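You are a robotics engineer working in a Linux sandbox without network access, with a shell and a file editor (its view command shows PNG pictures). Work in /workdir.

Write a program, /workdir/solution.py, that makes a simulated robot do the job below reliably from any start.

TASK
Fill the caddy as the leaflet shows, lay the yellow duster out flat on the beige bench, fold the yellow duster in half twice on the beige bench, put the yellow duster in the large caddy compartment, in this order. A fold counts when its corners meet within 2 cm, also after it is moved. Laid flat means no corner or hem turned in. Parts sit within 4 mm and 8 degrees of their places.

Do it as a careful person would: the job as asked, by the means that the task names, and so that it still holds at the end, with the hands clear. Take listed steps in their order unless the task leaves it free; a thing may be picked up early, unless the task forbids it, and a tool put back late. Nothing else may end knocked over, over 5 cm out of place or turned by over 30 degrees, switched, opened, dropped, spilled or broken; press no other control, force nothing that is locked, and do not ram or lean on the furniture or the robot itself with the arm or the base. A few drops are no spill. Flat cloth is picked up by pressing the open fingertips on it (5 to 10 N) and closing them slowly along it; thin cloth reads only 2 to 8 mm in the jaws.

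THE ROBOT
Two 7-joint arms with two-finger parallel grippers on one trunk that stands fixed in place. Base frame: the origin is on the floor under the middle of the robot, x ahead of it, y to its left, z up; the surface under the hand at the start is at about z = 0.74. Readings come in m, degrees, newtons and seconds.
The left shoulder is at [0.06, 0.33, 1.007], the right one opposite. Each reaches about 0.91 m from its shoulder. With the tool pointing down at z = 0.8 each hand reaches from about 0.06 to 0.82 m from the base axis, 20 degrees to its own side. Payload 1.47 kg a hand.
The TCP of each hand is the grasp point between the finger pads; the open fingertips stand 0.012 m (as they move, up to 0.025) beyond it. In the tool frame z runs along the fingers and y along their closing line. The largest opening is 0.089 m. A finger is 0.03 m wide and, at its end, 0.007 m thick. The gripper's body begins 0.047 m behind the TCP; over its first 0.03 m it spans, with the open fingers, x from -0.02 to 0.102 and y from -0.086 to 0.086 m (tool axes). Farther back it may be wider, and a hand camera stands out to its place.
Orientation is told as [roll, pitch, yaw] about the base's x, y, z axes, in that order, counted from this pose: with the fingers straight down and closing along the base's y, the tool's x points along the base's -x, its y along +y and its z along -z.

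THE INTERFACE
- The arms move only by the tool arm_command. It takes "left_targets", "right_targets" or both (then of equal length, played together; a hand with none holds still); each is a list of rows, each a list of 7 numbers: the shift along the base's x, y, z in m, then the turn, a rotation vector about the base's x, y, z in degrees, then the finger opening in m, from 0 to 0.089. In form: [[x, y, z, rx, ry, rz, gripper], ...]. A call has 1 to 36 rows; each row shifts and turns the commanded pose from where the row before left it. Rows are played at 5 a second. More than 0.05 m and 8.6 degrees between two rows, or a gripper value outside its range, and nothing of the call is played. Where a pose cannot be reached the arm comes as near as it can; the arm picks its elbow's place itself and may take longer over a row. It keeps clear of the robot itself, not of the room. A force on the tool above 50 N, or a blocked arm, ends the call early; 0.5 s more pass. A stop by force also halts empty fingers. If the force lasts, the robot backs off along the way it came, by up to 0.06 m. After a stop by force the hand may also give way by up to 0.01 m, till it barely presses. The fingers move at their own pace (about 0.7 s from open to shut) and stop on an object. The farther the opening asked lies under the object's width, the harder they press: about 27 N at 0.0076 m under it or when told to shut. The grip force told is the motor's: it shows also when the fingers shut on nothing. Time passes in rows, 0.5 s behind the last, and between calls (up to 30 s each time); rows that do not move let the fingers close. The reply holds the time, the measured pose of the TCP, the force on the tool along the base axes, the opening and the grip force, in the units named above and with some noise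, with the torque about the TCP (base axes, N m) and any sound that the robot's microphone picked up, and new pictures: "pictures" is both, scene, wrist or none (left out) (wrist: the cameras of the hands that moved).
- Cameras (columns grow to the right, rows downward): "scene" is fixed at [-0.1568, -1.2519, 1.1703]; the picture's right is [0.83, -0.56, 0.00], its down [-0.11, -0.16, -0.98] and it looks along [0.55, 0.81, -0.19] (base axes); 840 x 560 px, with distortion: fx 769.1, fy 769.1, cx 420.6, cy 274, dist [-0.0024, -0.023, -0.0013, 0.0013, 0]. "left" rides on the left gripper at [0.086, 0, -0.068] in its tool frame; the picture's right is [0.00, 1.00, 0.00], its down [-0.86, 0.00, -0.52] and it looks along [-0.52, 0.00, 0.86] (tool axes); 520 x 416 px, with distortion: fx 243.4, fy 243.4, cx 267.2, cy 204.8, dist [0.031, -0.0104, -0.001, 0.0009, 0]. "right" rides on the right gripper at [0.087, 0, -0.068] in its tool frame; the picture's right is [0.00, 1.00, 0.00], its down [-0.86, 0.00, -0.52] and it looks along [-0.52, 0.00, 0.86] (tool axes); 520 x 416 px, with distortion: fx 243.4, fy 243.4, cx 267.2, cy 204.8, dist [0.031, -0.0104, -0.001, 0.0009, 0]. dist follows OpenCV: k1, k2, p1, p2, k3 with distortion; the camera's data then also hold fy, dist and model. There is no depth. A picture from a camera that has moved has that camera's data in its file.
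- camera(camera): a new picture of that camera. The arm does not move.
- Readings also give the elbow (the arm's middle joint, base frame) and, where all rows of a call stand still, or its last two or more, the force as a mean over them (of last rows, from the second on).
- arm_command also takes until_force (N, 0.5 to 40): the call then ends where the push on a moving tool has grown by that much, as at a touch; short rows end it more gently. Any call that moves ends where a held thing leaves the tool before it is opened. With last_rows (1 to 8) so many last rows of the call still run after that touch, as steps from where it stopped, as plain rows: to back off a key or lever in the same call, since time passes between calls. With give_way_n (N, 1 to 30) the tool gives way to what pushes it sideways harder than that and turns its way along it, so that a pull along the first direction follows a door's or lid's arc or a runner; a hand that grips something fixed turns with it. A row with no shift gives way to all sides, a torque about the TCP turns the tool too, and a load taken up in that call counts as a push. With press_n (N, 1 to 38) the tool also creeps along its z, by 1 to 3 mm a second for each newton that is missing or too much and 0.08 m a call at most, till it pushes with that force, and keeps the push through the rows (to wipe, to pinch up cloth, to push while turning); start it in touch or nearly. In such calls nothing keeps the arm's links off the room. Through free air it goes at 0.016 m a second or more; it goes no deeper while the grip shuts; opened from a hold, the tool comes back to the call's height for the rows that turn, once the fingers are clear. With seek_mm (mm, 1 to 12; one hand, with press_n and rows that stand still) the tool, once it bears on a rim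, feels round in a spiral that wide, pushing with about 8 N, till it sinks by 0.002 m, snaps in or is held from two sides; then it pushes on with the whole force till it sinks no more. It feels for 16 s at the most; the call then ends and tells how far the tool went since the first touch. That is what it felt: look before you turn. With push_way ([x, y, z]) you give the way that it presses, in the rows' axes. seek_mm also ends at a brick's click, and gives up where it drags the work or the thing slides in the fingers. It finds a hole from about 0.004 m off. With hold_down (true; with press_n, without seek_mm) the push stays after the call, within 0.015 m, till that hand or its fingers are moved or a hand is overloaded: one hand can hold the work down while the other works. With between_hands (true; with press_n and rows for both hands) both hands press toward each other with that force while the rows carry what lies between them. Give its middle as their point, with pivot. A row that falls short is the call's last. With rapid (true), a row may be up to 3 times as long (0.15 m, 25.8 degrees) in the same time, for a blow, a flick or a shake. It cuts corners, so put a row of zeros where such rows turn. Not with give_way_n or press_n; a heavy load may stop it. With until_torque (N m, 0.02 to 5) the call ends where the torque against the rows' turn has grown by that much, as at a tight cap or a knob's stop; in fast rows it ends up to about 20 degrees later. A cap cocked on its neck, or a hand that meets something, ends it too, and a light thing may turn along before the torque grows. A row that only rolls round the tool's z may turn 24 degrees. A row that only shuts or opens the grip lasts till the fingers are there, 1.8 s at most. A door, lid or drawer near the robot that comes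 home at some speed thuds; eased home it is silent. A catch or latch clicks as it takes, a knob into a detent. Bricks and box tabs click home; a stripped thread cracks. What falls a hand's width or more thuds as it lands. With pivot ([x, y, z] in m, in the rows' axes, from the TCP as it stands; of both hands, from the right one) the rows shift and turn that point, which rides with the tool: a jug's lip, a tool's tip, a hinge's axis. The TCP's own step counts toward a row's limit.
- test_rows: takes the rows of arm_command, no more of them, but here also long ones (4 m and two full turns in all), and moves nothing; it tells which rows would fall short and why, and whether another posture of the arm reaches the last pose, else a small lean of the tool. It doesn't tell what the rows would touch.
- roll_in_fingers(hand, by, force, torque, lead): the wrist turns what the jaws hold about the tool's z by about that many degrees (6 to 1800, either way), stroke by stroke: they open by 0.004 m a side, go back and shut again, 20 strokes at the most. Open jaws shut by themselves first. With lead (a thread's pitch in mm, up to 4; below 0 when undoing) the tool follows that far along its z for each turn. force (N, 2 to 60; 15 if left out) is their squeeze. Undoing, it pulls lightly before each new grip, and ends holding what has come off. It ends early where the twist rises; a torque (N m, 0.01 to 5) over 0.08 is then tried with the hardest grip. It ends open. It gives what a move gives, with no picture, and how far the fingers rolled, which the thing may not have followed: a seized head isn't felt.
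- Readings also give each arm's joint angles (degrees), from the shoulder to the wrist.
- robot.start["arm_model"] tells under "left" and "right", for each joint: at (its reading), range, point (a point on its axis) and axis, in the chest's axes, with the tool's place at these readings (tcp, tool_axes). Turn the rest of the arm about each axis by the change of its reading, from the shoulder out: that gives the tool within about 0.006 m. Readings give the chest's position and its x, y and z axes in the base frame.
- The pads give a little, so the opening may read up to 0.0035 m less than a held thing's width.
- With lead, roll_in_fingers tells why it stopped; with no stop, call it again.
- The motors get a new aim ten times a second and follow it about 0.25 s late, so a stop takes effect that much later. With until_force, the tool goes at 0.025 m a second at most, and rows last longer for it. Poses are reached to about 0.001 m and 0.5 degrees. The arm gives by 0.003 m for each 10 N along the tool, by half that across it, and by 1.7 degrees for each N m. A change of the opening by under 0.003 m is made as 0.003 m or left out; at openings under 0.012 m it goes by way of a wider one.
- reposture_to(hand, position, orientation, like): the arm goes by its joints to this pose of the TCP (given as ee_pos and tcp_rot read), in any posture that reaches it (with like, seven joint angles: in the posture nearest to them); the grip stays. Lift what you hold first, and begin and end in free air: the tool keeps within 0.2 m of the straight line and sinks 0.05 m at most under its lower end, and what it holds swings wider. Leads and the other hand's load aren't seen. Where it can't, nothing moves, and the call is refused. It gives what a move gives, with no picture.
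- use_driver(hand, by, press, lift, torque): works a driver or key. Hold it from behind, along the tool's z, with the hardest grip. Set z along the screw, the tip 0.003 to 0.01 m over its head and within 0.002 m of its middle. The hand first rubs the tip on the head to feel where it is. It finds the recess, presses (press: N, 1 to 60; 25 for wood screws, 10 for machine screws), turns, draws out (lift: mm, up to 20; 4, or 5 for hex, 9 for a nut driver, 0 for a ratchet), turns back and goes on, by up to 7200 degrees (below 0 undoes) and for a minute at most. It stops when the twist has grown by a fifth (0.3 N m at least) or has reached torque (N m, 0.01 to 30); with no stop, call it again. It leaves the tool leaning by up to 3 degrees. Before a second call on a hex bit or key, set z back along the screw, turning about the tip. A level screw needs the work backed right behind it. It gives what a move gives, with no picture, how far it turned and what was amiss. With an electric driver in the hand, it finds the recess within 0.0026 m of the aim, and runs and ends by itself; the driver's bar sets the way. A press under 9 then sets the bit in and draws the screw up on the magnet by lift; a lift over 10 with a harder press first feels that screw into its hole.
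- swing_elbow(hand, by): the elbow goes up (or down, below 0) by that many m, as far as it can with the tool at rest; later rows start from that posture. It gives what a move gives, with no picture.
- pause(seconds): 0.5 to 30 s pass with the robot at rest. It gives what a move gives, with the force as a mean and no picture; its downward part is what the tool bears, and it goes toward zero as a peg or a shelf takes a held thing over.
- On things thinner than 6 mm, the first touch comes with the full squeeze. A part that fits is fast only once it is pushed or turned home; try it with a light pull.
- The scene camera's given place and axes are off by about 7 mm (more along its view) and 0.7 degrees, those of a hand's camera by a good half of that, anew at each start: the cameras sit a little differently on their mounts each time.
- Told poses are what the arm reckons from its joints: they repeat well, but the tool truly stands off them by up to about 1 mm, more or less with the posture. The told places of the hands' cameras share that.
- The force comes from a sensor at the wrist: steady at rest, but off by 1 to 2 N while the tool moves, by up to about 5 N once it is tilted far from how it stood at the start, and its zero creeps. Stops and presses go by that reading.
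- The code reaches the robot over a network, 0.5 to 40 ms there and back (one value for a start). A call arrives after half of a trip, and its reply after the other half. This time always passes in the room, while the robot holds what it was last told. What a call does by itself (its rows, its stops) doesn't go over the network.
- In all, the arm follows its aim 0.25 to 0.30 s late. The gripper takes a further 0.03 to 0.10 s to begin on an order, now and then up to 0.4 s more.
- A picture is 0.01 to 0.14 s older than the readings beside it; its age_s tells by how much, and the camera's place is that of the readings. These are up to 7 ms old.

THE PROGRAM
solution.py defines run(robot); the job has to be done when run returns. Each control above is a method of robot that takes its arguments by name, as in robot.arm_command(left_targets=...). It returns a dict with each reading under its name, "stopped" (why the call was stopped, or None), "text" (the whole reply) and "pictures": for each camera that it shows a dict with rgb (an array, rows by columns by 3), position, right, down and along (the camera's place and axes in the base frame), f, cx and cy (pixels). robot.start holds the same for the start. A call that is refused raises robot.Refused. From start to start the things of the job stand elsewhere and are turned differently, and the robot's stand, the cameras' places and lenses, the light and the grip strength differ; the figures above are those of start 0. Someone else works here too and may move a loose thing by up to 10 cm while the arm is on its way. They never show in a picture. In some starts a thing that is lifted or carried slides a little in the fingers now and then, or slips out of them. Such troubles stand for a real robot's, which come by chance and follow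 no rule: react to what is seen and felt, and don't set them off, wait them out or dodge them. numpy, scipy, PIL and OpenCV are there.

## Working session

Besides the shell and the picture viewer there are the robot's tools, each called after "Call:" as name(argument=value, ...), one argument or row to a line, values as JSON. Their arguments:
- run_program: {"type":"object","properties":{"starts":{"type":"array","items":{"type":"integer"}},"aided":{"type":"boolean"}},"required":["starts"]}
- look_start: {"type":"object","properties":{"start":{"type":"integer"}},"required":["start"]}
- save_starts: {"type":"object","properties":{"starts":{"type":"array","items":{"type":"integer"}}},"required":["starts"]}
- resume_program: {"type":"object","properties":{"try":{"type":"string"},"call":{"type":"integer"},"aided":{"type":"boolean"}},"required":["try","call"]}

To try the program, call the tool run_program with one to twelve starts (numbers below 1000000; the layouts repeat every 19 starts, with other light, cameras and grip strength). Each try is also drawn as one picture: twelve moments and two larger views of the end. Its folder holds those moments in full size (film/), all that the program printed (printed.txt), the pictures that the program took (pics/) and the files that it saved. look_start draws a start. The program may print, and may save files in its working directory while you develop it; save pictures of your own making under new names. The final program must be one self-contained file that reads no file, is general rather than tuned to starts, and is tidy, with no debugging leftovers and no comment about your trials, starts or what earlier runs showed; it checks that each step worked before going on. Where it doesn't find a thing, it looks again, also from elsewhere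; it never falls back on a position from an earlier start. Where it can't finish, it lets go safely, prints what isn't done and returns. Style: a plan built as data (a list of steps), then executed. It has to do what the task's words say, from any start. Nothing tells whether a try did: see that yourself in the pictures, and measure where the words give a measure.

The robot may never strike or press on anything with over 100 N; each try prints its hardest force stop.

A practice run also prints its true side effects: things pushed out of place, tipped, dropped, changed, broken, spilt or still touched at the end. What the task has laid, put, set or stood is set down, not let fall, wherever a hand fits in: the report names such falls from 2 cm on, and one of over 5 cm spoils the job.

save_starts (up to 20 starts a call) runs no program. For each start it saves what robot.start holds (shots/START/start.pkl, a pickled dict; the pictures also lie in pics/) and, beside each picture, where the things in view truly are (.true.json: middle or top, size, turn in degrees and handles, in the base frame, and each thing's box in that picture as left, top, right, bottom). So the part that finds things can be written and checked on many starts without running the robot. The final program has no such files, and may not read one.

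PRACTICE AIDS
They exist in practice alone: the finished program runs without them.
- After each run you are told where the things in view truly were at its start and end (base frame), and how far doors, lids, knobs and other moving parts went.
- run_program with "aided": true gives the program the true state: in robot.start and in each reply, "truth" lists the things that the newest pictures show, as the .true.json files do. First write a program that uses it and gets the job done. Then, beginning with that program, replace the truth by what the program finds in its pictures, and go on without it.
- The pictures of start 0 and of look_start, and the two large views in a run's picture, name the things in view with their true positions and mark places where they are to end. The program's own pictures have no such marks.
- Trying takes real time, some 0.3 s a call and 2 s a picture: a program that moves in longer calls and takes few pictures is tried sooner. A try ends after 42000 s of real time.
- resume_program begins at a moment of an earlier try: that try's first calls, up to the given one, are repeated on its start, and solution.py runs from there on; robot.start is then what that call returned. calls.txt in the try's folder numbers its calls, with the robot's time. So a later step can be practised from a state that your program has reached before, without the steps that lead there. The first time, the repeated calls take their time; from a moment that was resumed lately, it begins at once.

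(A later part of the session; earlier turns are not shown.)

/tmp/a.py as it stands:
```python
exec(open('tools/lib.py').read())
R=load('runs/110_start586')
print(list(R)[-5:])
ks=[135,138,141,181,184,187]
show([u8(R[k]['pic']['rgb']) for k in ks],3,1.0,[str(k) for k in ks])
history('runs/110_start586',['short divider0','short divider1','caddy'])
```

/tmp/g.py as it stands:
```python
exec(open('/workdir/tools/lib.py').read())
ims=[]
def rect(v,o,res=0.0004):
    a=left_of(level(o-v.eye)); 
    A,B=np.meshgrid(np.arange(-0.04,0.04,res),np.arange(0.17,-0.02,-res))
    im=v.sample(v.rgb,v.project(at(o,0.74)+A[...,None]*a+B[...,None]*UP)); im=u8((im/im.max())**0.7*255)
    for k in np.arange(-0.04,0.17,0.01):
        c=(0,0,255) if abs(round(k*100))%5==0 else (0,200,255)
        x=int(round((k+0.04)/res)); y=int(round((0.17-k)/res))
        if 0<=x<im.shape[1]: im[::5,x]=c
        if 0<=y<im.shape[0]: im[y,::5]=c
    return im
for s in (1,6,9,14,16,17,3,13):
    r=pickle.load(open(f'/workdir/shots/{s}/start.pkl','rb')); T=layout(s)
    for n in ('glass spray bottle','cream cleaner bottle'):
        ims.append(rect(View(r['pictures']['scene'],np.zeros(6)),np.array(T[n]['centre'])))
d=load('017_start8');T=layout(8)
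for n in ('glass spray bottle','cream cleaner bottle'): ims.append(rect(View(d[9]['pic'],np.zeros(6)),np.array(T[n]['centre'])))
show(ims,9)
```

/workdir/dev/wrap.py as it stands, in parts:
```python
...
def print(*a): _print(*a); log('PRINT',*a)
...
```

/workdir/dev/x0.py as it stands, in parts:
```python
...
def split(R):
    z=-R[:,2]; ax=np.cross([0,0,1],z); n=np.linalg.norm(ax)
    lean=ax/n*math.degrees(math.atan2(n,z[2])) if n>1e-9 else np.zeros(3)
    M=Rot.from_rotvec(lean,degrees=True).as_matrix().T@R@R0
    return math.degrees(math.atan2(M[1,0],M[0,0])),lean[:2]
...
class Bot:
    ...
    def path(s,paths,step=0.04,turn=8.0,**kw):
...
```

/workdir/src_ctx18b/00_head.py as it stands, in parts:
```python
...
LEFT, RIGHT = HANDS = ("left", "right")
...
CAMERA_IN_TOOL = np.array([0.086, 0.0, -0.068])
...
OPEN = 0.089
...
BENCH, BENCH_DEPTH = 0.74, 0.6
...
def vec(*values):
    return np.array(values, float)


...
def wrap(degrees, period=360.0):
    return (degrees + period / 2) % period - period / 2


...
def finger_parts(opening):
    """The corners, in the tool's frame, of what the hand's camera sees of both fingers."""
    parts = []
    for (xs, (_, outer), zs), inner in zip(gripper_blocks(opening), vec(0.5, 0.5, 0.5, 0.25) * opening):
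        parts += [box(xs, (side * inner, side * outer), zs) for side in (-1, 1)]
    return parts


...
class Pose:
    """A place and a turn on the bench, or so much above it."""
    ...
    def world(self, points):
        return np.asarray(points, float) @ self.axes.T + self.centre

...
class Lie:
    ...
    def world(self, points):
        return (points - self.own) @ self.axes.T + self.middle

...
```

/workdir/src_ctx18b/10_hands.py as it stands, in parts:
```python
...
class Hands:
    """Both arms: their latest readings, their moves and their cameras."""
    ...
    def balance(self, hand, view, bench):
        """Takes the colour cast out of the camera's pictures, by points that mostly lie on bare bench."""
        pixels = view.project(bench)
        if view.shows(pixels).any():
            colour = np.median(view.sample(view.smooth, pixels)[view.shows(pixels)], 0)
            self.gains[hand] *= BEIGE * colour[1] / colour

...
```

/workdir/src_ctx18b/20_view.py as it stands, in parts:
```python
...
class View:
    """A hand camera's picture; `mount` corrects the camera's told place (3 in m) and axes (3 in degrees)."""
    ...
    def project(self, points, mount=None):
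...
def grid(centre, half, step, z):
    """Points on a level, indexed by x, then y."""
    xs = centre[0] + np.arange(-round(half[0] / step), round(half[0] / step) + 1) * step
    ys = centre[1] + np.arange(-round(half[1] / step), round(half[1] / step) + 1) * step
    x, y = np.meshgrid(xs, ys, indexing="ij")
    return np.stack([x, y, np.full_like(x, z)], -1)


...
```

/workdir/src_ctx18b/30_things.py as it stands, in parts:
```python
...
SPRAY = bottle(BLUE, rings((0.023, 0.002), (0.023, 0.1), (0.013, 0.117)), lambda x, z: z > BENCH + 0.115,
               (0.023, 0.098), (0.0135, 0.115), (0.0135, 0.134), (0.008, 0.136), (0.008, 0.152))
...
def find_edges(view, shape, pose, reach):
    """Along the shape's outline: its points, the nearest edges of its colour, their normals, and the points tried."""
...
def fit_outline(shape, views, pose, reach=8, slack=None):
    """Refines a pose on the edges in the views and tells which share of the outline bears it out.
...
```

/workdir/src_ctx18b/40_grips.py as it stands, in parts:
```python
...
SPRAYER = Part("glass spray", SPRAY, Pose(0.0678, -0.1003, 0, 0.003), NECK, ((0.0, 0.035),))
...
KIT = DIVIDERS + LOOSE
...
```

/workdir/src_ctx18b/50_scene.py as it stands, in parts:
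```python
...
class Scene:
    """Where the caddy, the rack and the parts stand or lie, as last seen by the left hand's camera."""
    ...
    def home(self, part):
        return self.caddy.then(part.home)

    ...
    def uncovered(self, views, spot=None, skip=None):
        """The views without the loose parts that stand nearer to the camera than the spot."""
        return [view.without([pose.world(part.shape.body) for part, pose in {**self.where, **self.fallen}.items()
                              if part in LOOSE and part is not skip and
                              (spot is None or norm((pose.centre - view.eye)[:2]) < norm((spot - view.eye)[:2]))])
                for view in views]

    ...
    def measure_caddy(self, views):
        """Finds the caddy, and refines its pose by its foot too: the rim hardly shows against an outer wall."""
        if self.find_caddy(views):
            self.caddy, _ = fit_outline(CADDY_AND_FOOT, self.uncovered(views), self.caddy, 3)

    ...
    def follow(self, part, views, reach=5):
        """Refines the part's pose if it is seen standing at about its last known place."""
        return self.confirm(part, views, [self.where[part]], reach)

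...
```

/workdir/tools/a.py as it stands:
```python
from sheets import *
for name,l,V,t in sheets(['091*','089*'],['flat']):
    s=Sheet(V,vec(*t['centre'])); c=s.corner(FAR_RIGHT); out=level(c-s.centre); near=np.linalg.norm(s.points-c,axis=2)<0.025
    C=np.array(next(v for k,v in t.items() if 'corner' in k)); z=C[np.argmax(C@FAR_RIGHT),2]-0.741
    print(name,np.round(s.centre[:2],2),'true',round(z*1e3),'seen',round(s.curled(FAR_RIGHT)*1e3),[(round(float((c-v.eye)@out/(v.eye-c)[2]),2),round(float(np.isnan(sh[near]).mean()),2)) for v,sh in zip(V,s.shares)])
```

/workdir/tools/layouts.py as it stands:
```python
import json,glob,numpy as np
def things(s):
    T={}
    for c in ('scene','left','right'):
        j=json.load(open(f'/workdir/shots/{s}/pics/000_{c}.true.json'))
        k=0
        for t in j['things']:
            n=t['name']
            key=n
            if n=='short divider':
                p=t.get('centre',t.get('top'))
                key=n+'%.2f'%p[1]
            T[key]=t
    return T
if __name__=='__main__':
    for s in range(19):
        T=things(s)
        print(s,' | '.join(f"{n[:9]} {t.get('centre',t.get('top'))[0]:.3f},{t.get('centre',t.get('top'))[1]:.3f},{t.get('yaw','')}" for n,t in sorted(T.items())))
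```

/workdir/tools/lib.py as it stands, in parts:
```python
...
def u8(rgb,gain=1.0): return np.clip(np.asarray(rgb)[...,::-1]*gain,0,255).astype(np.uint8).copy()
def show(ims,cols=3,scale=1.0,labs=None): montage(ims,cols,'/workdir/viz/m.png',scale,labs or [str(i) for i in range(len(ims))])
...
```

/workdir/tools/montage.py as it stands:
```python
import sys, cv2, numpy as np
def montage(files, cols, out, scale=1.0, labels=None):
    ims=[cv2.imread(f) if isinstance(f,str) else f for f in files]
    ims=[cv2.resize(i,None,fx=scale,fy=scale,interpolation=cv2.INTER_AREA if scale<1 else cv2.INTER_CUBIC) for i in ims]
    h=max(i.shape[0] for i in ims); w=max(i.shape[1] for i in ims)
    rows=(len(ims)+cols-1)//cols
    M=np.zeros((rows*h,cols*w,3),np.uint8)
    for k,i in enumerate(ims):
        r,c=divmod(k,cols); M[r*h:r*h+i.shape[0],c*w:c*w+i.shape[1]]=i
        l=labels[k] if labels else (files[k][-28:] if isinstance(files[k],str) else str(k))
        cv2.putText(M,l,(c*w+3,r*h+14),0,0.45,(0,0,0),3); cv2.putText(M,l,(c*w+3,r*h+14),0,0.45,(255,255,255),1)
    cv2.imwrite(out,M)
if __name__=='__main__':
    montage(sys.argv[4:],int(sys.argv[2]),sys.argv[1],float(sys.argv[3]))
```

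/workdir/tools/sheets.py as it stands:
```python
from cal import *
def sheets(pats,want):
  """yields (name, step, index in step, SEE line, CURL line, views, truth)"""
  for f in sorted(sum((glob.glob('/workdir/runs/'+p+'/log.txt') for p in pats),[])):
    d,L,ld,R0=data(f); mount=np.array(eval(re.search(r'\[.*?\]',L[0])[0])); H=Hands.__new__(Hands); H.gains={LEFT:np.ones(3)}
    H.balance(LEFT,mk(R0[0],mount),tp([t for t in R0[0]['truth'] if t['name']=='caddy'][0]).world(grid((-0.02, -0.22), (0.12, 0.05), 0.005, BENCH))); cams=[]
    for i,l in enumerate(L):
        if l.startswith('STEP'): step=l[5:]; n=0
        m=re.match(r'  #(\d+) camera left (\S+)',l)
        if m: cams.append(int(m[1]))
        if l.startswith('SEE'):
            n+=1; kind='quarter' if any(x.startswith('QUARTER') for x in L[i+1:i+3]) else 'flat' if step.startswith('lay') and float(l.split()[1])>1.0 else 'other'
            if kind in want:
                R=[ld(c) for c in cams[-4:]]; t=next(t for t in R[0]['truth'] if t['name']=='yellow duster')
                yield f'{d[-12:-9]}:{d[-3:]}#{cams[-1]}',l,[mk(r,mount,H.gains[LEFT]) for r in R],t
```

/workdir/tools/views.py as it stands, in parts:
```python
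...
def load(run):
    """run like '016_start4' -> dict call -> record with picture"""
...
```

View /workdir/viz/m.png

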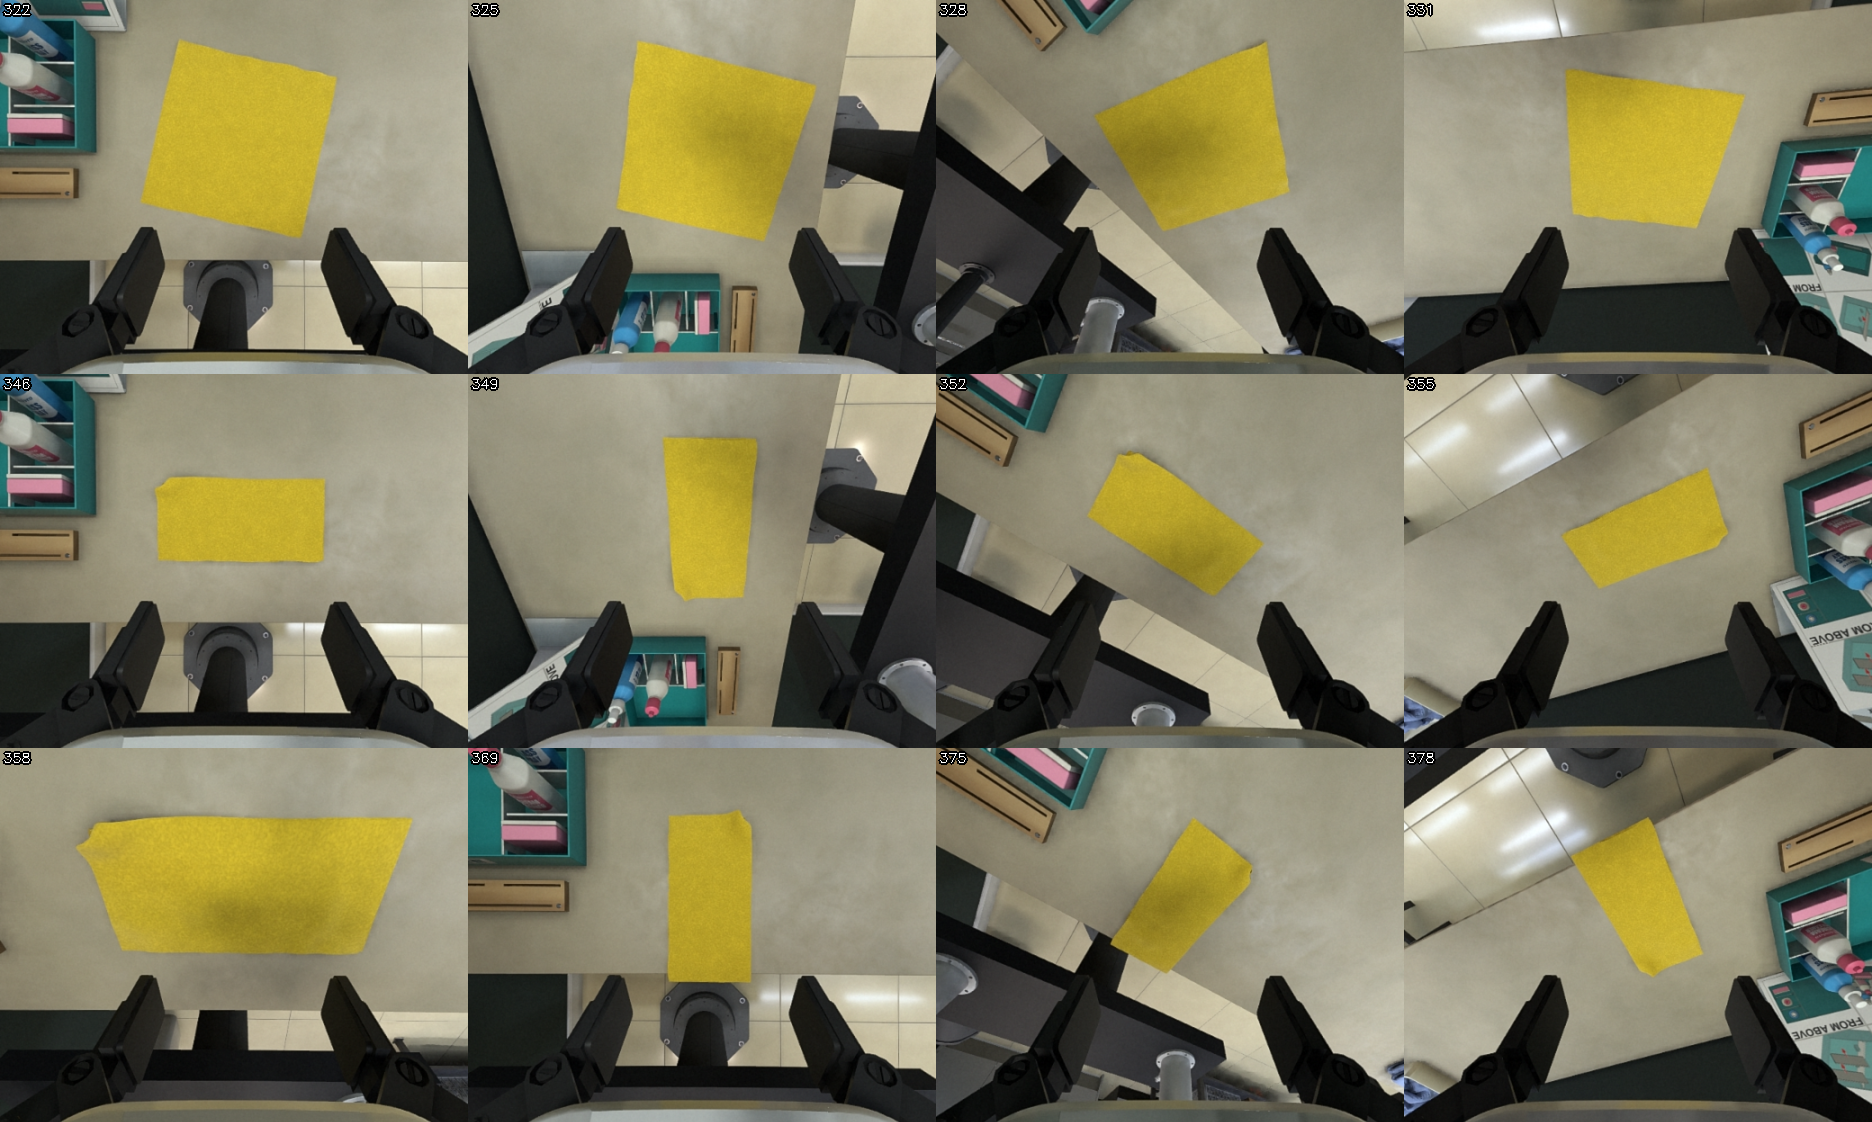

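```bash
cd /workdir && cat tools/views.py | head -20; sed -i "s#runs/110_start586#110_start586#g" /tmp/a.py; python /tmp/a.py | tail -22
```

```text
import sys,glob,pickle,cv2,os,numpy as np
sys.path.insert(0,'/workdir/tools')
from montage import montage
def load(run):
    """run like '016_start4' -> dict call -> record with picture"""
    d={}
    for f in sorted(glob.glob(f'/workdir/runs/{run}/v_*.pkl')):
        r=pickle.load(open(f,'rb')); n=int(f[-8:-4]); r['n']=n
        g=sorted(glob.glob(f'/workdir/runs/{run}/pics/*.png'))[3+len(d):]
        if 'rgb' not in r['pic']: r['pic']['rgb']=cv2.imread(g[0])[:,:,::-1].copy()
        d[n]=r
    return d
if __name__=='__main__':
    cols=int(sys.argv[1]); sc=float(sys.argv[2]); ims=[];labs=[]
    for a in sys.argv[3:]:
        run,*idx=a.split(':'); d=load(run)
        for n in (eval('['+idx[0]+']') if idx else d):
            if n not in d: continue
            i=d[n]['pic']['rgb'][:,:,::-1].copy()
            if d[n]['cam']=='scene': i=cv2.resize(i,(624,416),interpolation=cv2.INTER_AREA)[:,52:572]
[190, 193, 204, 207, 210]
4 look_from<look_for_caddy caddy [0.52, 0.51, 0.765] -90.0 0
4 look_from<look_for_caddy short divider0 [0.379, 0.576, 0.765] -90.0 1
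4 look_from<look_for_caddy short divider1 [0.379, 0.444, 0.765] -90.0 1
70 tin<close_on<take short divider1 [0.379, 0.444, 0.766] -90.0 0
73 tin<fit<execute short divider1 [0.378, 0.444, 0.856] -90.0 0
76 sight_caddy<put<fit short divider1 [0.554, 0.409, 0.855] -90.0 0
84 tin<release<put short divider1 [0.554, 0.408, 0.766] -90.0 0
108 tin<close_on<take short divider0 [0.379, 0.577, 0.765] -90.0 0
111 tin<fit<execute short divider0 [0.379, 0.577, 0.855] -90.0 0
117 look_from<look_around<hu short divider0 [0.407, 0.564, 0.761] -90.0 23
181 look_from<look_at<close_ caddy [0.521, 0.51, 0.765] -90.0 0
181 look_from<look_at<close_ short divider0 [0.403, 0.564, 0.757] -90.0 39
181 look_from<look_at<close_ short divider1 [0.555, 0.408, 0.766] -90.0 0
204 look_from<look_at<close_ caddy [0.521, 0.519, 0.765] -91.0 0
204 look_from<look_at<close_ short divider0 [0.403, 0.565, 0.758] -90.0 39
204 look_from<look_at<close_ short divider1 [0.553, 0.416, 0.766] -91.0 0
```

View /workdir/viz/m.png

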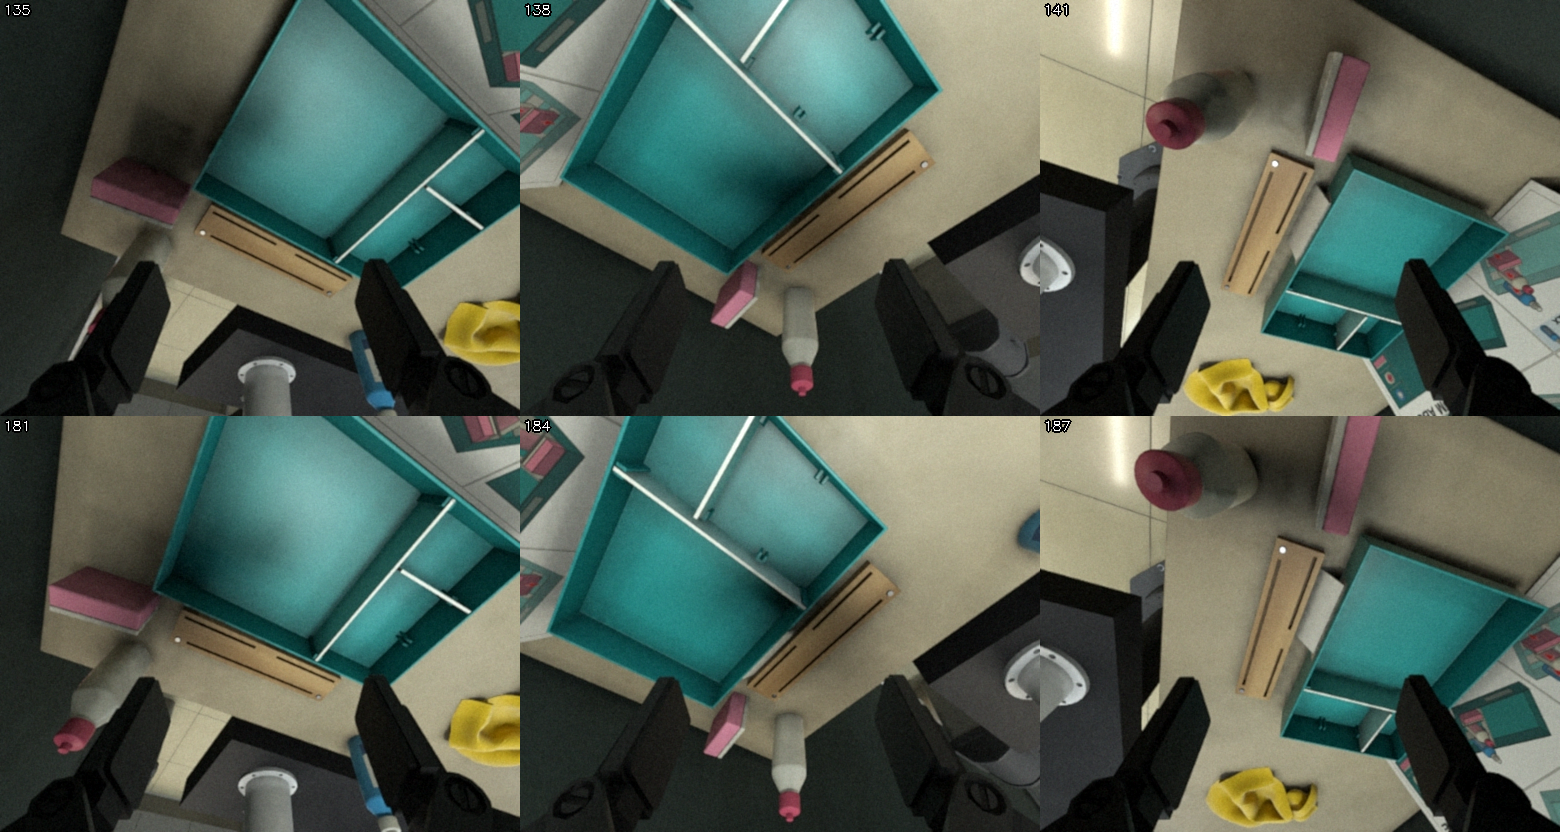

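```bash
cd /workdir && for f in dev/d.py dev/f.py dev/g.py; do echo "## $f"; cut -c1-200 $f | head -40; done; ls -lt dev | head -12
```

```text
## dev/d.py
def drop(H,S,P,part,f):
    views=S.read_label(part) if part.shape.round else []
    ch=P.choose(part)
    if ch is None: log('NOGRIP',part.name); return
    grip,goal,lift=ch; pose=S.where[part]
    P.take(part,grip,lift if f>0.25 else max(0.035,lift*f/0.25),views)
    v=UP*0.003
    if f>0.25:
        s=min((f-0.25)/0.4,1); mid=Pose(*(pose.centre+(goal.centre-pose.centre)*s)[:2],goal.yaw if s>0.5 else pose.yaw)
        H.travel(LEFT,*grip.on(mid,lift)); v=level(goal.centre-pose.centre)*0.012*(s<1)
    if f>0.65:
        H.go(LEFT,Aim(*grip.on(goal,lift+(0.035+0.03*(part in DIVIDERS)-lift)*(f-0.65)/0.35))); v=-UP*0.003
    p=H.aim[LEFT].place
    H.go(LEFT,Aim(p+v),*[Aim(p+v*k,None,grip.jaws.width+0.008) for k in (2,3,4)])
    H.wait([LEFT],3); H.rise(LEFT); H.look(LEFT); S.forget(part)
    log('DROP',part.name,round(f,2),[(np.round(S.caddy.local(TRUTH[n]['centre'])*1000-(0,0,740)).astype(int).tolist(),TRUTH[n]['yaw'],TRUTH[n]['tilt']) for n in tnames(part) if n in TRUTH])
def run(robot):
    H=Hands(robot); S=Scene(H); P=Packer(H,S)
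    rng=np.random.default_rng(int(abs(H.place(LEFT)).sum()*1e4)+int(robot.start['pictures']['left']['f']*100))
    H.park(RIGHT); S.survey()
    for part in PARTS_TRIED:
        try:
            if rng.random()<CHANCE[part in LOOSE] and part in S.where: drop(H,S,P,part,rng.uniform(0.05,F_MAX))
        except Lost: S.forget(part)
        try: P.fit(part); log('FITTED',part.name,round(robot.clock))
        except Exception as e:
            log('FAILED',part.name,repr(e),'' if isinstance(e,Trouble) else _tb.format_exc()); H.let_go(LEFT)
            if part in DIVIDERS: break
    H.park(LEFT)
## dev/f.py
def tsheet():
    return np.array(TRUTH['yellow duster']['own_corners'])
def tscene(robot,caddy,rack):
    H=Hands(robot); S=Scene(H); F=Folder(H,S); S.caddy=caddy; S.rack=rack; H.wall=rack.y+0.28
    return H,S,F
## dev/g.py

VARIANTS=[('crease',135,0.016),('left',45,0.016),('left',45,0.03),('far',-45,-0.016),('far',-45,-0.03)]
def tgaps():
    C=np.array(TRUTH['yellow duster']['own_corners']); return round(max(norm(a-b) for a in C for b in C)*1000)
def trial(H,S,F,v):
    global OFF_MIDDLE
    name,ang,off=v
    C=np.array(TRUTH['yellow duster']['own_corners']); d=bearing(C.mean(0)-F.sheet.centre); g0=tgaps()
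    OFF_MIDDLE=Pose(0,off,0)
    try:
        held, over, length = F.take_side(heading(d+ang), 0.0036)
        g1=tgaps(); w=H.width(LEFT)
        lift = [edgewise(held, over + x, height, tilt) for x, height, tilt in ((0.01, 0.05, 35), (0.05, 0.12, 20), (0.09, 0.3, 10))]
        real=S.caddy; spot=Pose(S.edge+0.27,held.y-off,0,-0.003)
        S.caddy=spot.then(Pose(0,-COMPARTMENT.y,0))
        try: aims=F.stowing(over,length)
        finally: S.caddy=real
        H.go(LEFT,*lift,step=0.025); H.travel(LEFT,aims[0].place,aims[0].axes); H.wait([LEFT],1); peek(H,'hang'); g2=tgaps(); w2=H.width(LEFT)
        H.go(LEFT, *aims[1:3], step=0.02); H.go(LEFT, *aims[3:], step=0.012); peek(H,'low'); g3=tgaps()
        F.let_fall_flat(); F.centre=at(spot.centre,BENCH); F.see(); peek(H,'laid')
        log('TRIAL',name,off,'gaps',g0,g1,g2,g3,tgaps(),'w',w,w2,'tilt',round(norm(yaw_and_lean(aims[-1].axes)[1])),'stray',round(F.sheet.stray*1000,1),np.round(F.sheet.sides*1000),'ruf',round(F.sheet
    finally: OFF_MIDDLE=Pose(0,0.016,0)
def run(robot):
    H=Hands(robot); S=Scene(H); F=Folder(H,S); H.park(RIGHT); S.survey()
    rng=np.random.default_rng(int(abs(robot.start['left_ee_pos'][0])*1e5)); k=int(rng.integers(5))
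    while robot.clock<1300:
        try:
            F.rounds=min(F.rounds,1); F.spread(); F.halve(); F.quarter(); log('FOLDED',tgaps())
            while tgaps()<17 and F.sheet.measures((0.135,0.165),(0.135,0.165),0.01) and robot.clock<1500:
                k+=1; trial(H,S,F,VARIANTS[[0,1,3,0,2,4][k%6]])
        except Trouble as t: print('trouble',t)
total 80
-rw-r--r-- 1 agent agent  133 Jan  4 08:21 n.py
-rw-r--r-- 1 agent agent  800 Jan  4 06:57 w.py
-rw-r--r-- 1 agent agent  607 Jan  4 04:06 p.py
-rw-r--r-- 1 agent agent  751 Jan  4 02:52 t.py
-rw-r--r-- 1 agent agent 1871 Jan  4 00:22 m.py
-rw-r--r-- 1 agent agent 5318 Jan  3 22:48 wrap.py
-rw-r--r-- 1 agent agent  365 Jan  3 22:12 h.py
-rw-r--r-- 1 agent agent 2056 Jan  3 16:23 g.py
-rw-r--r-- 1 agent agent  567 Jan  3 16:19 r.py
-rw-r--r-- 1 agent agent  285 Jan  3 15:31 s.py
-rw-r--r-- 1 agent agent   50 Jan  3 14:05 k.py
```

```bash
cd /workdir && for d in runs/0[7-9][0-9]_* runs/1[0-9][0-9]_*; do if [ -f $d/printed.txt ]; then n=$(grep -c 'not in the hand' $d/printed.txt); m=$(grep -c 'Could not put the [lfnscg]' $d/printed.txt); k=$(grep -c 'does not stand' $d/printed.txt); echo -n "$(basename $d | sed 's/_start/:/')=$n/$k/$m "; fi; done | fold -w 220
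```

```text
070:156=0/0/0 071:153=0/0/0 071:155=0/0/0 071:156=0/0/0 071:157=0/0/0 071:158=0/0/0 071:159=0/0/0 071:160=0/0/0 071:161=0/0/0 071:162=0/0/0 072:153=1/0/0 072:155=0/0/0 072:156=0/0/0 072:157=1/0/0 072:158=0/0/0 072:159=8/
0/0 072:160=0/0/0 072:161=0/0/0 073:161=0/0/0 074:155=1/0/0 074:156=3/0/0 074:159=0/1/0 074:160=0/0/0 074:161=0/0/0 074:162=0/0/0 075:200=0/0/0 075:201=0/0/0 079:201=0/0/0 079:309=0/0/0 079:323=0/0/0 079:344=0/0/0 079:34
5=0/0/0 079:353=0/0/0 080:200=0/0/0 081:200=0/0/0 082:300=0/0/0 082:301=0/0/0 082:302=0/0/0 082:303=0/0/0 082:304=0/0/0 082:305=0/0/0 082:306=0/0/0 082:307=0/0/0 082:308=0/0/0 082:310=0/0/0 083:300=0/0/0 083:301=0/0/0 08
3:302=0/0/0 083:303=0/0/0 083:304=0/0/0 083:307=0/0/0 084:400=1/0/0 084:401=0/0/0 084:402=0/0/0 084:403=0/0/0 084:404=0/0/0 084:405=1/0/0 084:406=0/0/0 084:407=1/0/0 084:408=0/0/0 084:409=2/0/0 085:404=0/0/0 085:410=0/0/
0 085:411=0/0/0 085:412=0/0/0 085:413=0/0/0 085:414=0/0/0 085:417=0/0/0 085:418=0/0/0 087:342=0/0/0 087:418=0/0/0 087:429=1/0/0 087:430=0/0/0 087:431=0/0/0 087:432=0/0/0 087:433=1/0/0 087:434=1/1/0 087:435=0/0/0 087:436=
1/0/0 088:500=0/0/0 088:501=0/0/0 088:502=0/0/0 088:503=0/0/0 088:504=0/0/0 088:505=0/0/0 088:506=0/0/0 088:507=0/0/0 088:508=0/1/0 088:509=0/0/0 089:508=1/0/0 089:510=0/0/0 089:511=1/0/0 089:512=0/0/0 089:513=0/0/0 089:
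514=0/0/0 089:515=1/0/0 089:516=0/0/0 089:517=1/1/0 089:518=0/0/0 089:519=1/0/0 089:520=1/0/0 090:521=0/0/1 090:522=1/0/1 090:523=0/0/1 090:524=0/0/0 090:525=0/0/0 090:526=0/0/0 090:527=0/0/0 090:528=0/0/0 090:529=0/0/0 
090:530=0/2/1 091:540=0/0/0 091:541=0/0/0 091:542=0/0/0 091:543=0/0/0 091:544=0/0/0 091:545=0/0/0 091:546=0/0/0 091:547=1/0/1 091:548=1/0/1 091:549=1/0/0 091:550=0/0/0 091:551=0/0/0 092:549=0/0/0 093:541=0/0/0 093:542=0/
0/0 093:547=0/0/0 093:548=0/0/0 093:549=0/0/0 093:552=0/0/0 093:553=0/0/0 093:554=0/0/0 094:541=0/0/0 095:541=0/0/0 096:570=0/0/0 096:571=0/0/0 096:572=0/0/0 096:573=0/0/0 096:574=0/0/0 096:575=1/1/0 096:576=0/0/0 096:57
7=0/0/0 096:578=0/0/0 096:579=0/0/0 097:570=0/0/0 097:574=0/0/0 097:576=1/0/0 097:577=0/0/0 098:576=0/0/0 099:576=0/0/0 100:576=0/0/0 101:576=0/0/0 102:342=0/0/0 102:576=0/0/0 103:576=0/0/0 104:560=0/0/0 104:561=1/0/0 10
4:562=0/0/0 104:563=0/1/0 105:580=0/0/0 105:581=3/1/0 105:582=0/0/0 105:583=0/2/0 105:584=0/1/0 105:585=0/0/0 105:586=0/1/0 105:587=0/0/0 105:588=0/0/0 105:589=0/1/0 106:582=0/0/0 107:582=0/0/0 108:582=0/0/0 109:582=0/0/
0 110:583=0/0/0 110:584=0/0/0 110:586=1/0/1 110:589=1/0/1 
```

```bash
cd /workdir && head -3 runs/105_start584/calls.txt | cut -c1-200; awk '{print $1,$2,$3,$4,$5,$6}' runs/105_start584/calls.txt | sed -n 170,270p | tr '\n' ';' | cut -c1-4000
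```

```text
1 2.7 s reposture_to
2 6.4 s reposture_to
3 7.2 s arm_command
170 241.8 s camera  ;171 248.7 s reposture_to  ;172 249.4 s arm_command  ;173 250.4 s arm_command  ;174 250.4 s camera  ;175 251.6 s arm_command  ;176 251.6 s camera  ;177 253.4 s arm_command  ;178 254.1 s arm_command  ;179 257.5 s arm_command  ;180 259.6 s arm_command  ;181 260.7 s arm_command  ;182 261.7 s arm_command  ;183 264.3 s reposture_to  ;184 265.2 s arm_command  ;185 265.2 s camera  ;186 266.2 s arm_command  ;187 267.0 s arm_command  ;188 272.1 s arm_command  ;189 273.5 s arm_command  ;190 274.4 s arm_command  ;191 275.4 s arm_command  ;192 276.1 s arm_command  ;193 277.2 s reposture_to  ;194 278.0 s arm_command  ;195 278.0 s camera  ;196 281.0 s reposture_to  ;197 281.7 s arm_command  ;198 281.7 s camera  ;199 284.5 s reposture_to  ;200 285.3 s arm_command  ;201 285.3 s camera  ;202 289.7 s reposture_to  ;203 290.5 s arm_command  ;204 290.5 s camera  ;205 292.6 s reposture_to  ;206 293.4 s arm_command  ;207 293.4 s camera  ;208 299.7 s reposture_to  ;209 300.4 s arm_command  ;210 300.5 s camera  ;211 301.4 s reposture_to  ;212 305.9 s reposture_to  ;213 306.7 s reposture_to  ;214 307.5 s arm_command  ;215 307.5 s camera  ;216 309.4 s arm_command  ;217 311.4 s reposture_to  ;218 313.1 s arm_command  ;219 313.1 s camera  ;220 314.3 s arm_command  ;221 314.3 s camera  ;222 315.8 s arm_command  ;223 316.5 s arm_command  ;224 319.9 s arm_command  ;225 321.7 s arm_command  ;226 322.8 s arm_command  ;227 323.8 s arm_command  ;228 326.7 s reposture_to  ;229 327.6 s arm_command  ;230 327.7 s camera  ;231 328.6 s arm_command  ;232 329.4 s arm_command  ;233 334.8 s arm_command  ;234 336.2 s arm_command  ;235 337.1 s arm_command  ;236 338.1 s arm_command  ;237 341.8 s reposture_to  ;238 342.6 s arm_command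  ;239 342.6 s camera  ;240 345.6 s reposture_to  ;241 346.3 s arm_command  ;242 346.4 s camera  ;243 349.2 s reposture_to  ;244 349.9 s arm_command  ;245 349.9 s camera  ;246 353.0 s reposture_to  ;247 353.8 s arm_command  ;248 353.8 s camera  ;249 355.9 s reposture_to  ;250 356.7 s arm_command  ;251 356.7 s camera  ;252 360.1 s reposture_to  ;253 360.9 s arm_command  ;254 360.9 s camera  ;255 363.9 s reposture_to  ;256 364.9 s arm_command  ;257 364.9 s camera  ;258 366.1 s arm_command  ;259 366.1 s camera  ;260 368.0 s arm_command  ;261 368.7 s arm_command  ;262 372.1 s arm_command  ;263 373.8 s arm_command  ;264 375.0 s arm_command  ;265 376.1 s arm_command  ;266 378.2 s reposture_to  ;267 379.3 s arm_command  ;268 379.3 s camera  ;269 380.3 s arm_command  ;270 381.1 s arm_command  ;
```

```bash
cd /workdir && cat > tools/cams.py <<'EOF'
import sys,glob,cv2
sys.path.insert(0,'/workdir/tools')
from montage import montage
run,a,b=sys.argv[1],int(sys.argv[2]),int(sys.argv[3]); cols=int(sys.argv[4]); sc=float(sys.argv[5])
ns=[int(l.split()[0]) for l in open(f'/workdir/runs/{run}/calls.txt') if 'camera' in l]
fs=[f for f in sorted(glob.glob(f'/workdir/runs/{run}/pics/*.png')) if '/000_' not in f]
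sel=[(n,f) for n,f in zip(ns,fs) if a<=n<=b]
print([(n,f[-13:-4]) for n,f in sel])
montage([cv2.imread(f) for n,f in sel],cols,'/workdir/viz/m.png',sc,[str(n) for n,f in sel])
EOF
python tools/cams.py 105_start584 268 305 4 0.7
```

```text
[(268, '/307_left'), (277, '/316_left'), (280, '/319_left'), (283, '/323_left'), (287, '/327_left'), (290, '/330_left'), (293, '/333_left'), (296, '/336_left'), (299, '/340_left'), (302, '/343_left'), (305, '/346_left')]
```

View /workdir/viz/m.png

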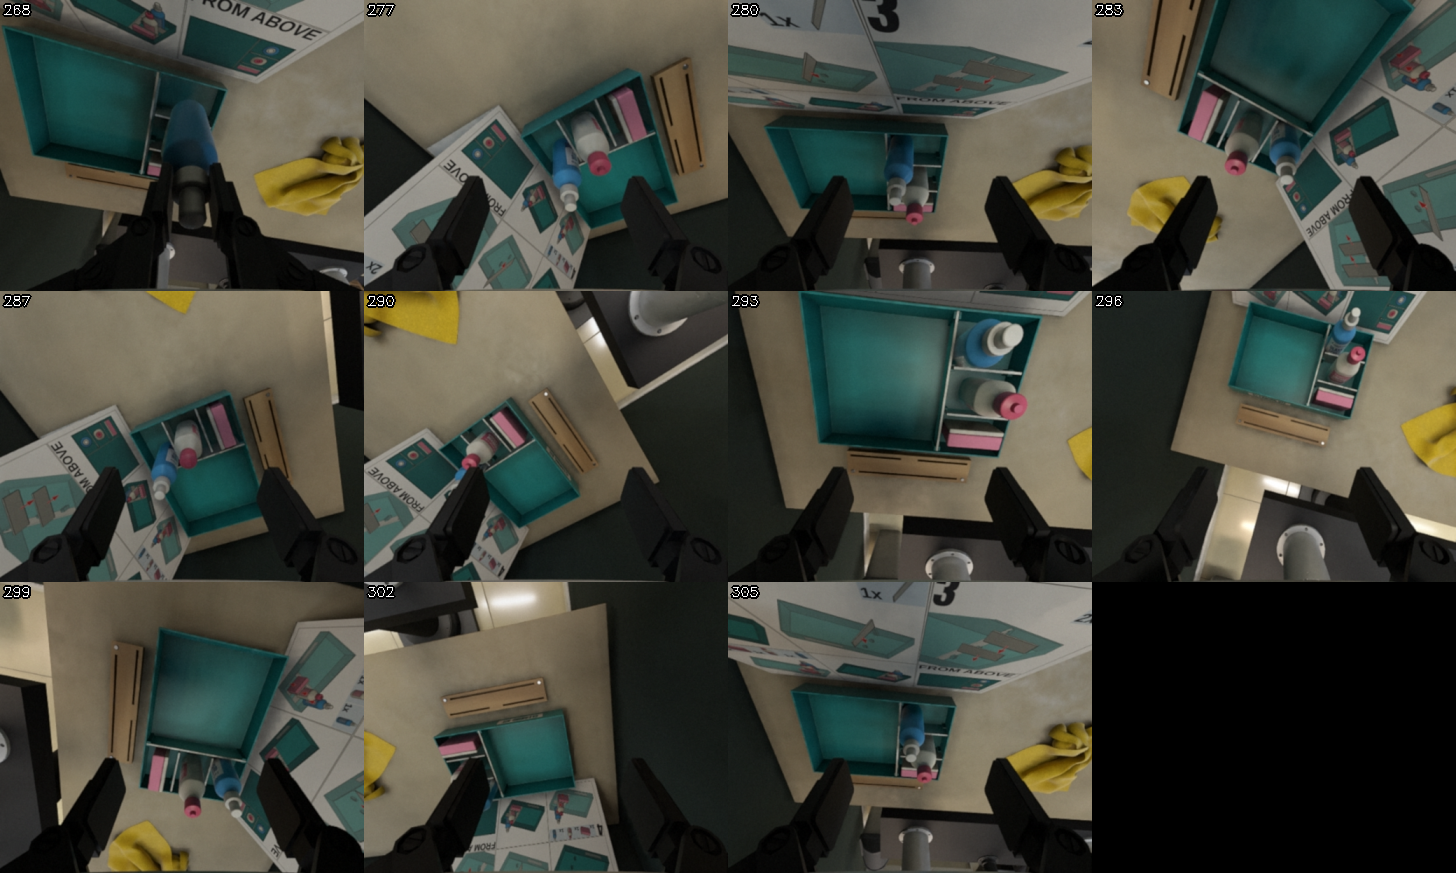

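```bash
cd /workdir && cat runs/105_start584/pics/316_left.json | tr -d ' \n' | cut -c1-600; echo; grep MOUNT runs/110_start58[3469]/log.txt | cut -c1-250; cat >> tools/lib.py <<'EOF'
def rawview(run,n,m,g=np.ones(3),w=OPEN):
    """View of camera call n of a try of the final build"""
    ns=[int(l.split()[0]) for l in open(f'/workdir/runs/{run}/calls.txt') if 'camera' in l]
    f=[f for f in sorted(glob.glob(f'/workdir/runs/{run}/pics/*.png'),key=lambda f:int(f.split('/')[-1].split('_')[0])) if '/000_' not in f][ns.index(n)]
    p=json.load(open(f[:-4]+'.json')); p={k:np.array(v) if isinstance(v,list) else v for k,v in p.items()}; p['rgb']=cv2.imread(f)[...,::-1].copy()
    A=np.column_stack([p[k] for k in('right','down','along')])@np.array([[0,1,0],[-.857,0,-.515],[-.515,0,.857]])
    return View(p,m,g,[q@A.T+p['position']-A@CAMERA_IN_TOOL for q in finger_parts(w)])
EOF
```

```text
{"position":[0.5025,0.2097,1.0441],"right":[-0.8645,0.5026,0.0018],"down":[0.4307,0.739,0.5179],"along":[0.259,0.4485,-0.8554],"f":243.4,"cx":267.2,"cy":204.8,"fy":243.4,"dist":[0.031,-0.0104,-0.001,0.0009,0],"model":"radial","age_s":0.1}

runs/110_start583/log.txt:MOUNT [0.0030012992515836747, 0.00418092593858623, 0.00019139953484319694, 0.18655016493012816, -0.41634538518038894, -0.006374207551528392] (569.0,460.6,0.27) (410.5,459.1,0.00)
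runs/110_start584/log.txt:MOUNT [-0.0013957687728355875, 0.002710198764167453, -0.0011695707095946014, 0.019713118612358173, 0.021682792398160948, -0.18669709519699204] (519.5,459.6,0.10) (361.0,459.6,0.00)
runs/110_start586/log.txt:MOUNT [0.0029036311672330116, -0.0019076298065351424, -0.0019253763966999593, -0.20955052834985982, 0.29018814223134887, 0.4482671554573905] (520.2,510.2,0.09) (361.7,510.2,0.00)
runs/110_start589/log.txt:MOUNT [-0.00024558128160250545, -0.002656878839919036, -0.0021946836412032626, -0.5137740022739429, -0.003448768318585432, -0.19259567043787332] (663.9,255.8,-0.25) (511.4,260.3,0.00)
```

```bash
cd /workdir && cat > /tmp/a.py <<'EOF'
exec(open('tools/lib.py').read())
log=print
Pose.__repr__=lambda p:f"({p.x*1000:.1f},{p.y*1000:.1f},{wrap(p.yaw):.2f},z{p.lift*1000:.0f})"
run='105_start584'; m=vec(-0.0014,0.00271,-0.00117,0.02,0.02,-0.187)
class H: pass
h=H(); h.gains={LEFT:np.ones(3)}
C=Pose(0.5195,0.4596,0.1)
v0=rawview(run,4,m); Hands.balance(h,LEFT,v0,C.world(grid((-0.02,-0.22),(0.12,0.05),0.005,BENCH))); g=h.gains[LEFT]; print(g)
views=[rawview(run,n,m,g) for n in (277,280,283)]
S=Scene(None); S.caddy=C; S.where={p:S.home(p) for p in KIT}
S.measure_caddy(views); print(S.caddy)
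pose=S.where[SPRAYER]
print(S.follow(SPRAYER,views,8))
ims=[]
for v in S.uncovered(views,pose.centre,SPRAYER):
    im=u8(v.rgb,1.8); im[~v.clear]//=2
    c=v.project(pose.world(SPRAY.middle)).astype(int); k=4
    im=cv2.resize(im[c[1]-70:c[1]+70,c[0]-70:c[0]+70],None,fx=k,fy=k,interpolation=cv2.INTER_CUBIC)
    P,E,N,t=find_edges(v,SPRAY,pose,8); print(len(P),t,fit_outline(SPRAY,[v],pose,8))
    for p,e in zip(v.project(pose.world(P)),E):
        cv2.circle(im,tuple(((p-c+70.5)*k).astype(int)),1,(0,255,0),-1); cv2.circle(im,tuple(((e-c+70.5)*k).astype(int)),2,(0,0,255),-1)
    ims.append(im)
show(ims,3)
EOF
python /tmp/a.py
```

```text
[1.0178 1.     0.9861]
caddy 3 0.9
(519.3,460.3,-0.02,z0)
follow glass spray 3 0.1 (589.6,364.3,-0.02,z3) 
False
30 104 ((589.9,365.0,-0.02,z3), 0.2)
38 121 ((576.4,358.5,-0.02,z3), 0.13333333333333333)
21 101 ((588.6,373.4,-0.02,z3), 0.19008264462809918)
```

View /workdir/viz/m.png

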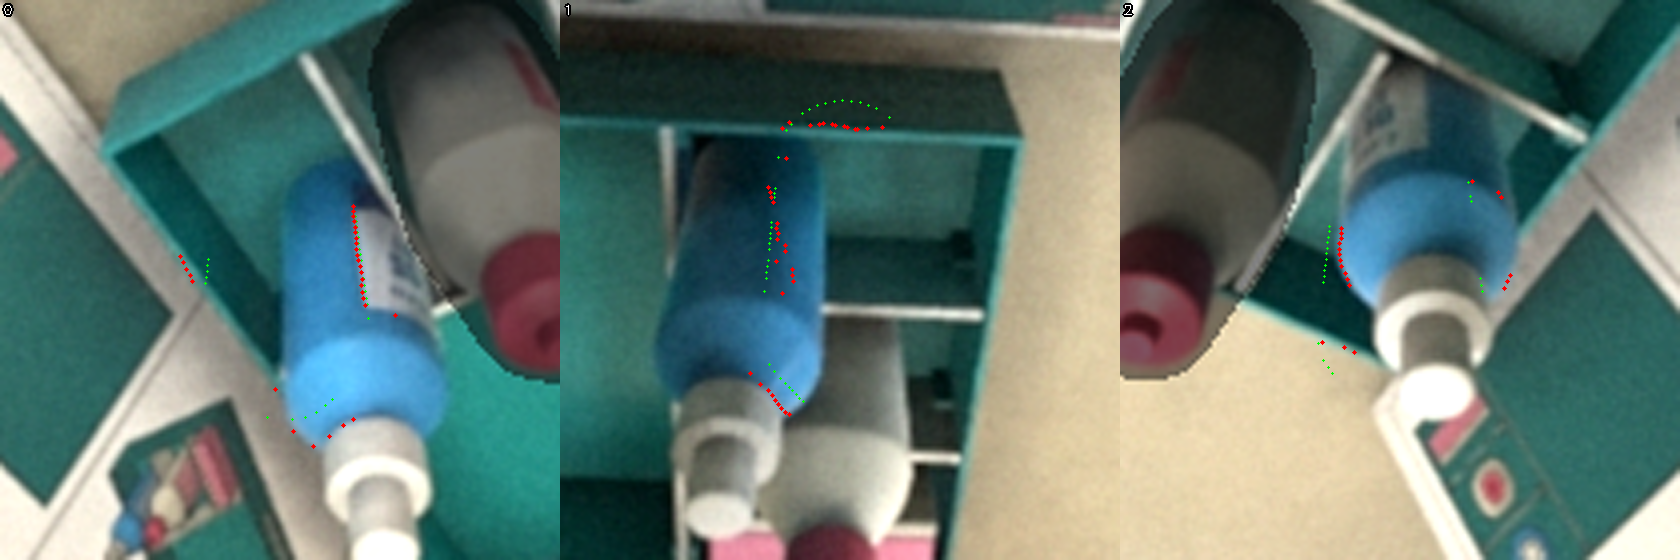

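```bash
cd /workdir && sed -n 266,278p runs/105_start584/calls.txt; cat > solution.py <<'EOF'
def run(robot):
    print({k: v for k, v in robot.start.items() if k.startswith("left") or k in ("stopped", "clock")})
    r = robot.camera(camera="left")
    print([(t["name"], t["centre"], t.get("yaw"), t.get("tilt")) for t in r["truth"] if "bottle" in t["name"]])
EOF
```

```text
266 378.2 s reposture_to
267 379.3 s arm_command
268 379.3 s camera
269 380.3 s arm_command
270 381.1 s arm_command
271 386.5 s arm_command
272 387.8 s arm_command
273 388.8 s arm_command
274 390.5 s arm_command
275 394.5 s reposture_to
276 395.3 s arm_command
277 395.3 s camera
278 398.3 s reposture_to
```

Call:
resume_program(
  try="105_start584",
  call=271,
  aided=true,
)

```text
start 584: the program ran to its end; ended at 386 s after 1 calls; force stops 0; side effects: kit spray is still touched; picture: runs/111_start584/film.png
truly, at the start (base frame, m): caddy middle [0.52, 0.46, 0.765], turned -90.0 degrees; long divider middle [0.344, 0.46, 0.765], turned -90.0 degrees; short divider middle [0.379, 0.526, 0.765], turned -90.0 degrees; short divider middle [0.379, 0.394, 0.765], turned -90.0 degrees; glass spray bottle middle [0.273, 0.223, 0.816], turned -165.0 degrees; cream cleaner bottle middle [0.338, 0.665, 0.811], turned -159.0 degrees; pink sponge middle [0.282, 0.423, 0.77], turned 104.0 degrees; yellow duster middle [0.482, 0.012, 0.755], its own corners [[0.55, 0.06, 0.743], [0.588, -0.022, 0.741], [0.362, -0.095, 0.744], [0.442, 0.159, 0.741]], 44% lying open; beige bench top [0.53, -0.23, 0.74], turned -90.0 degrees; large caddy compartment top [0.52, 0.514, 0.743], turned -90.0 degrees; leaflet middle [0.734, 0.46, 0.873], turned -90.0 degrees
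truly, at the end (base frame, m): caddy middle [0.52, 0.461, 0.765], turned -90.0 degrees; long divider middle [0.52, 0.415, 0.766], turned 180.0 degrees; short divider middle [0.486, 0.359, 0.766], turned -90.0 degrees; short divider middle [0.554, 0.36, 0.766], turned -90.0 degrees; glass spray bottle middle [0.587, 0.361, 0.82], turned -90.0 degrees; cream cleaner bottle middle [0.52, 0.361, 0.815], turned -94.0 degrees; pink sponge middle [0.452, 0.361, 0.774], turned -90.0 degrees; yellow duster middle [0.482, 0.012, 0.755], its own corners [[0.55, 0.06, 0.743], [0.588, -0.022, 0.741], [0.362, -0.095, 0.744], [0.442, 0.159, 0.741]], 44% lying open; beige bench top [0.53, -0.23, 0.74], turned -90.0 degrees; large caddy compartment top [0.52, 0.515, 0.743], turned -90.0 degrees; leaflet middle [0.734, 0.46, 0.873], turned -90.0 degrees
{'stopped': "stopped in row 24 (left hand): the force on the tool changed by as much as was asked; the commanded pose now lies on the row's line, as far along as the tool got", 'clock': 386.5, 'left_ee_pos': [0.587, 0.3599, 0.886], 'left_tcp_rot': [0.0, 0.0, -164.9], 'left_wrist_force': [0.0, 0.2, -1.3], 'left_torque': [-0.02, -0.01, 0.01], 'left_grip_width': 0.026, 'left_grip_force': 27.9, 'left_joint angles': [-3.1, 15.9, -0.1, 110.7, 0.0, 53.5, 11.9], 'left_elbow': [0.1901, 0.3369, 1.274], "left joints allow a turn about the tool's z of": [190.0, -170.0]}
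[('glass spray bottle', [0.587, 0.361, 0.82], -90.0, 1), ('cream cleaner bottle', [0.52, 0.361, 0.815], -94.0, 0)]
```

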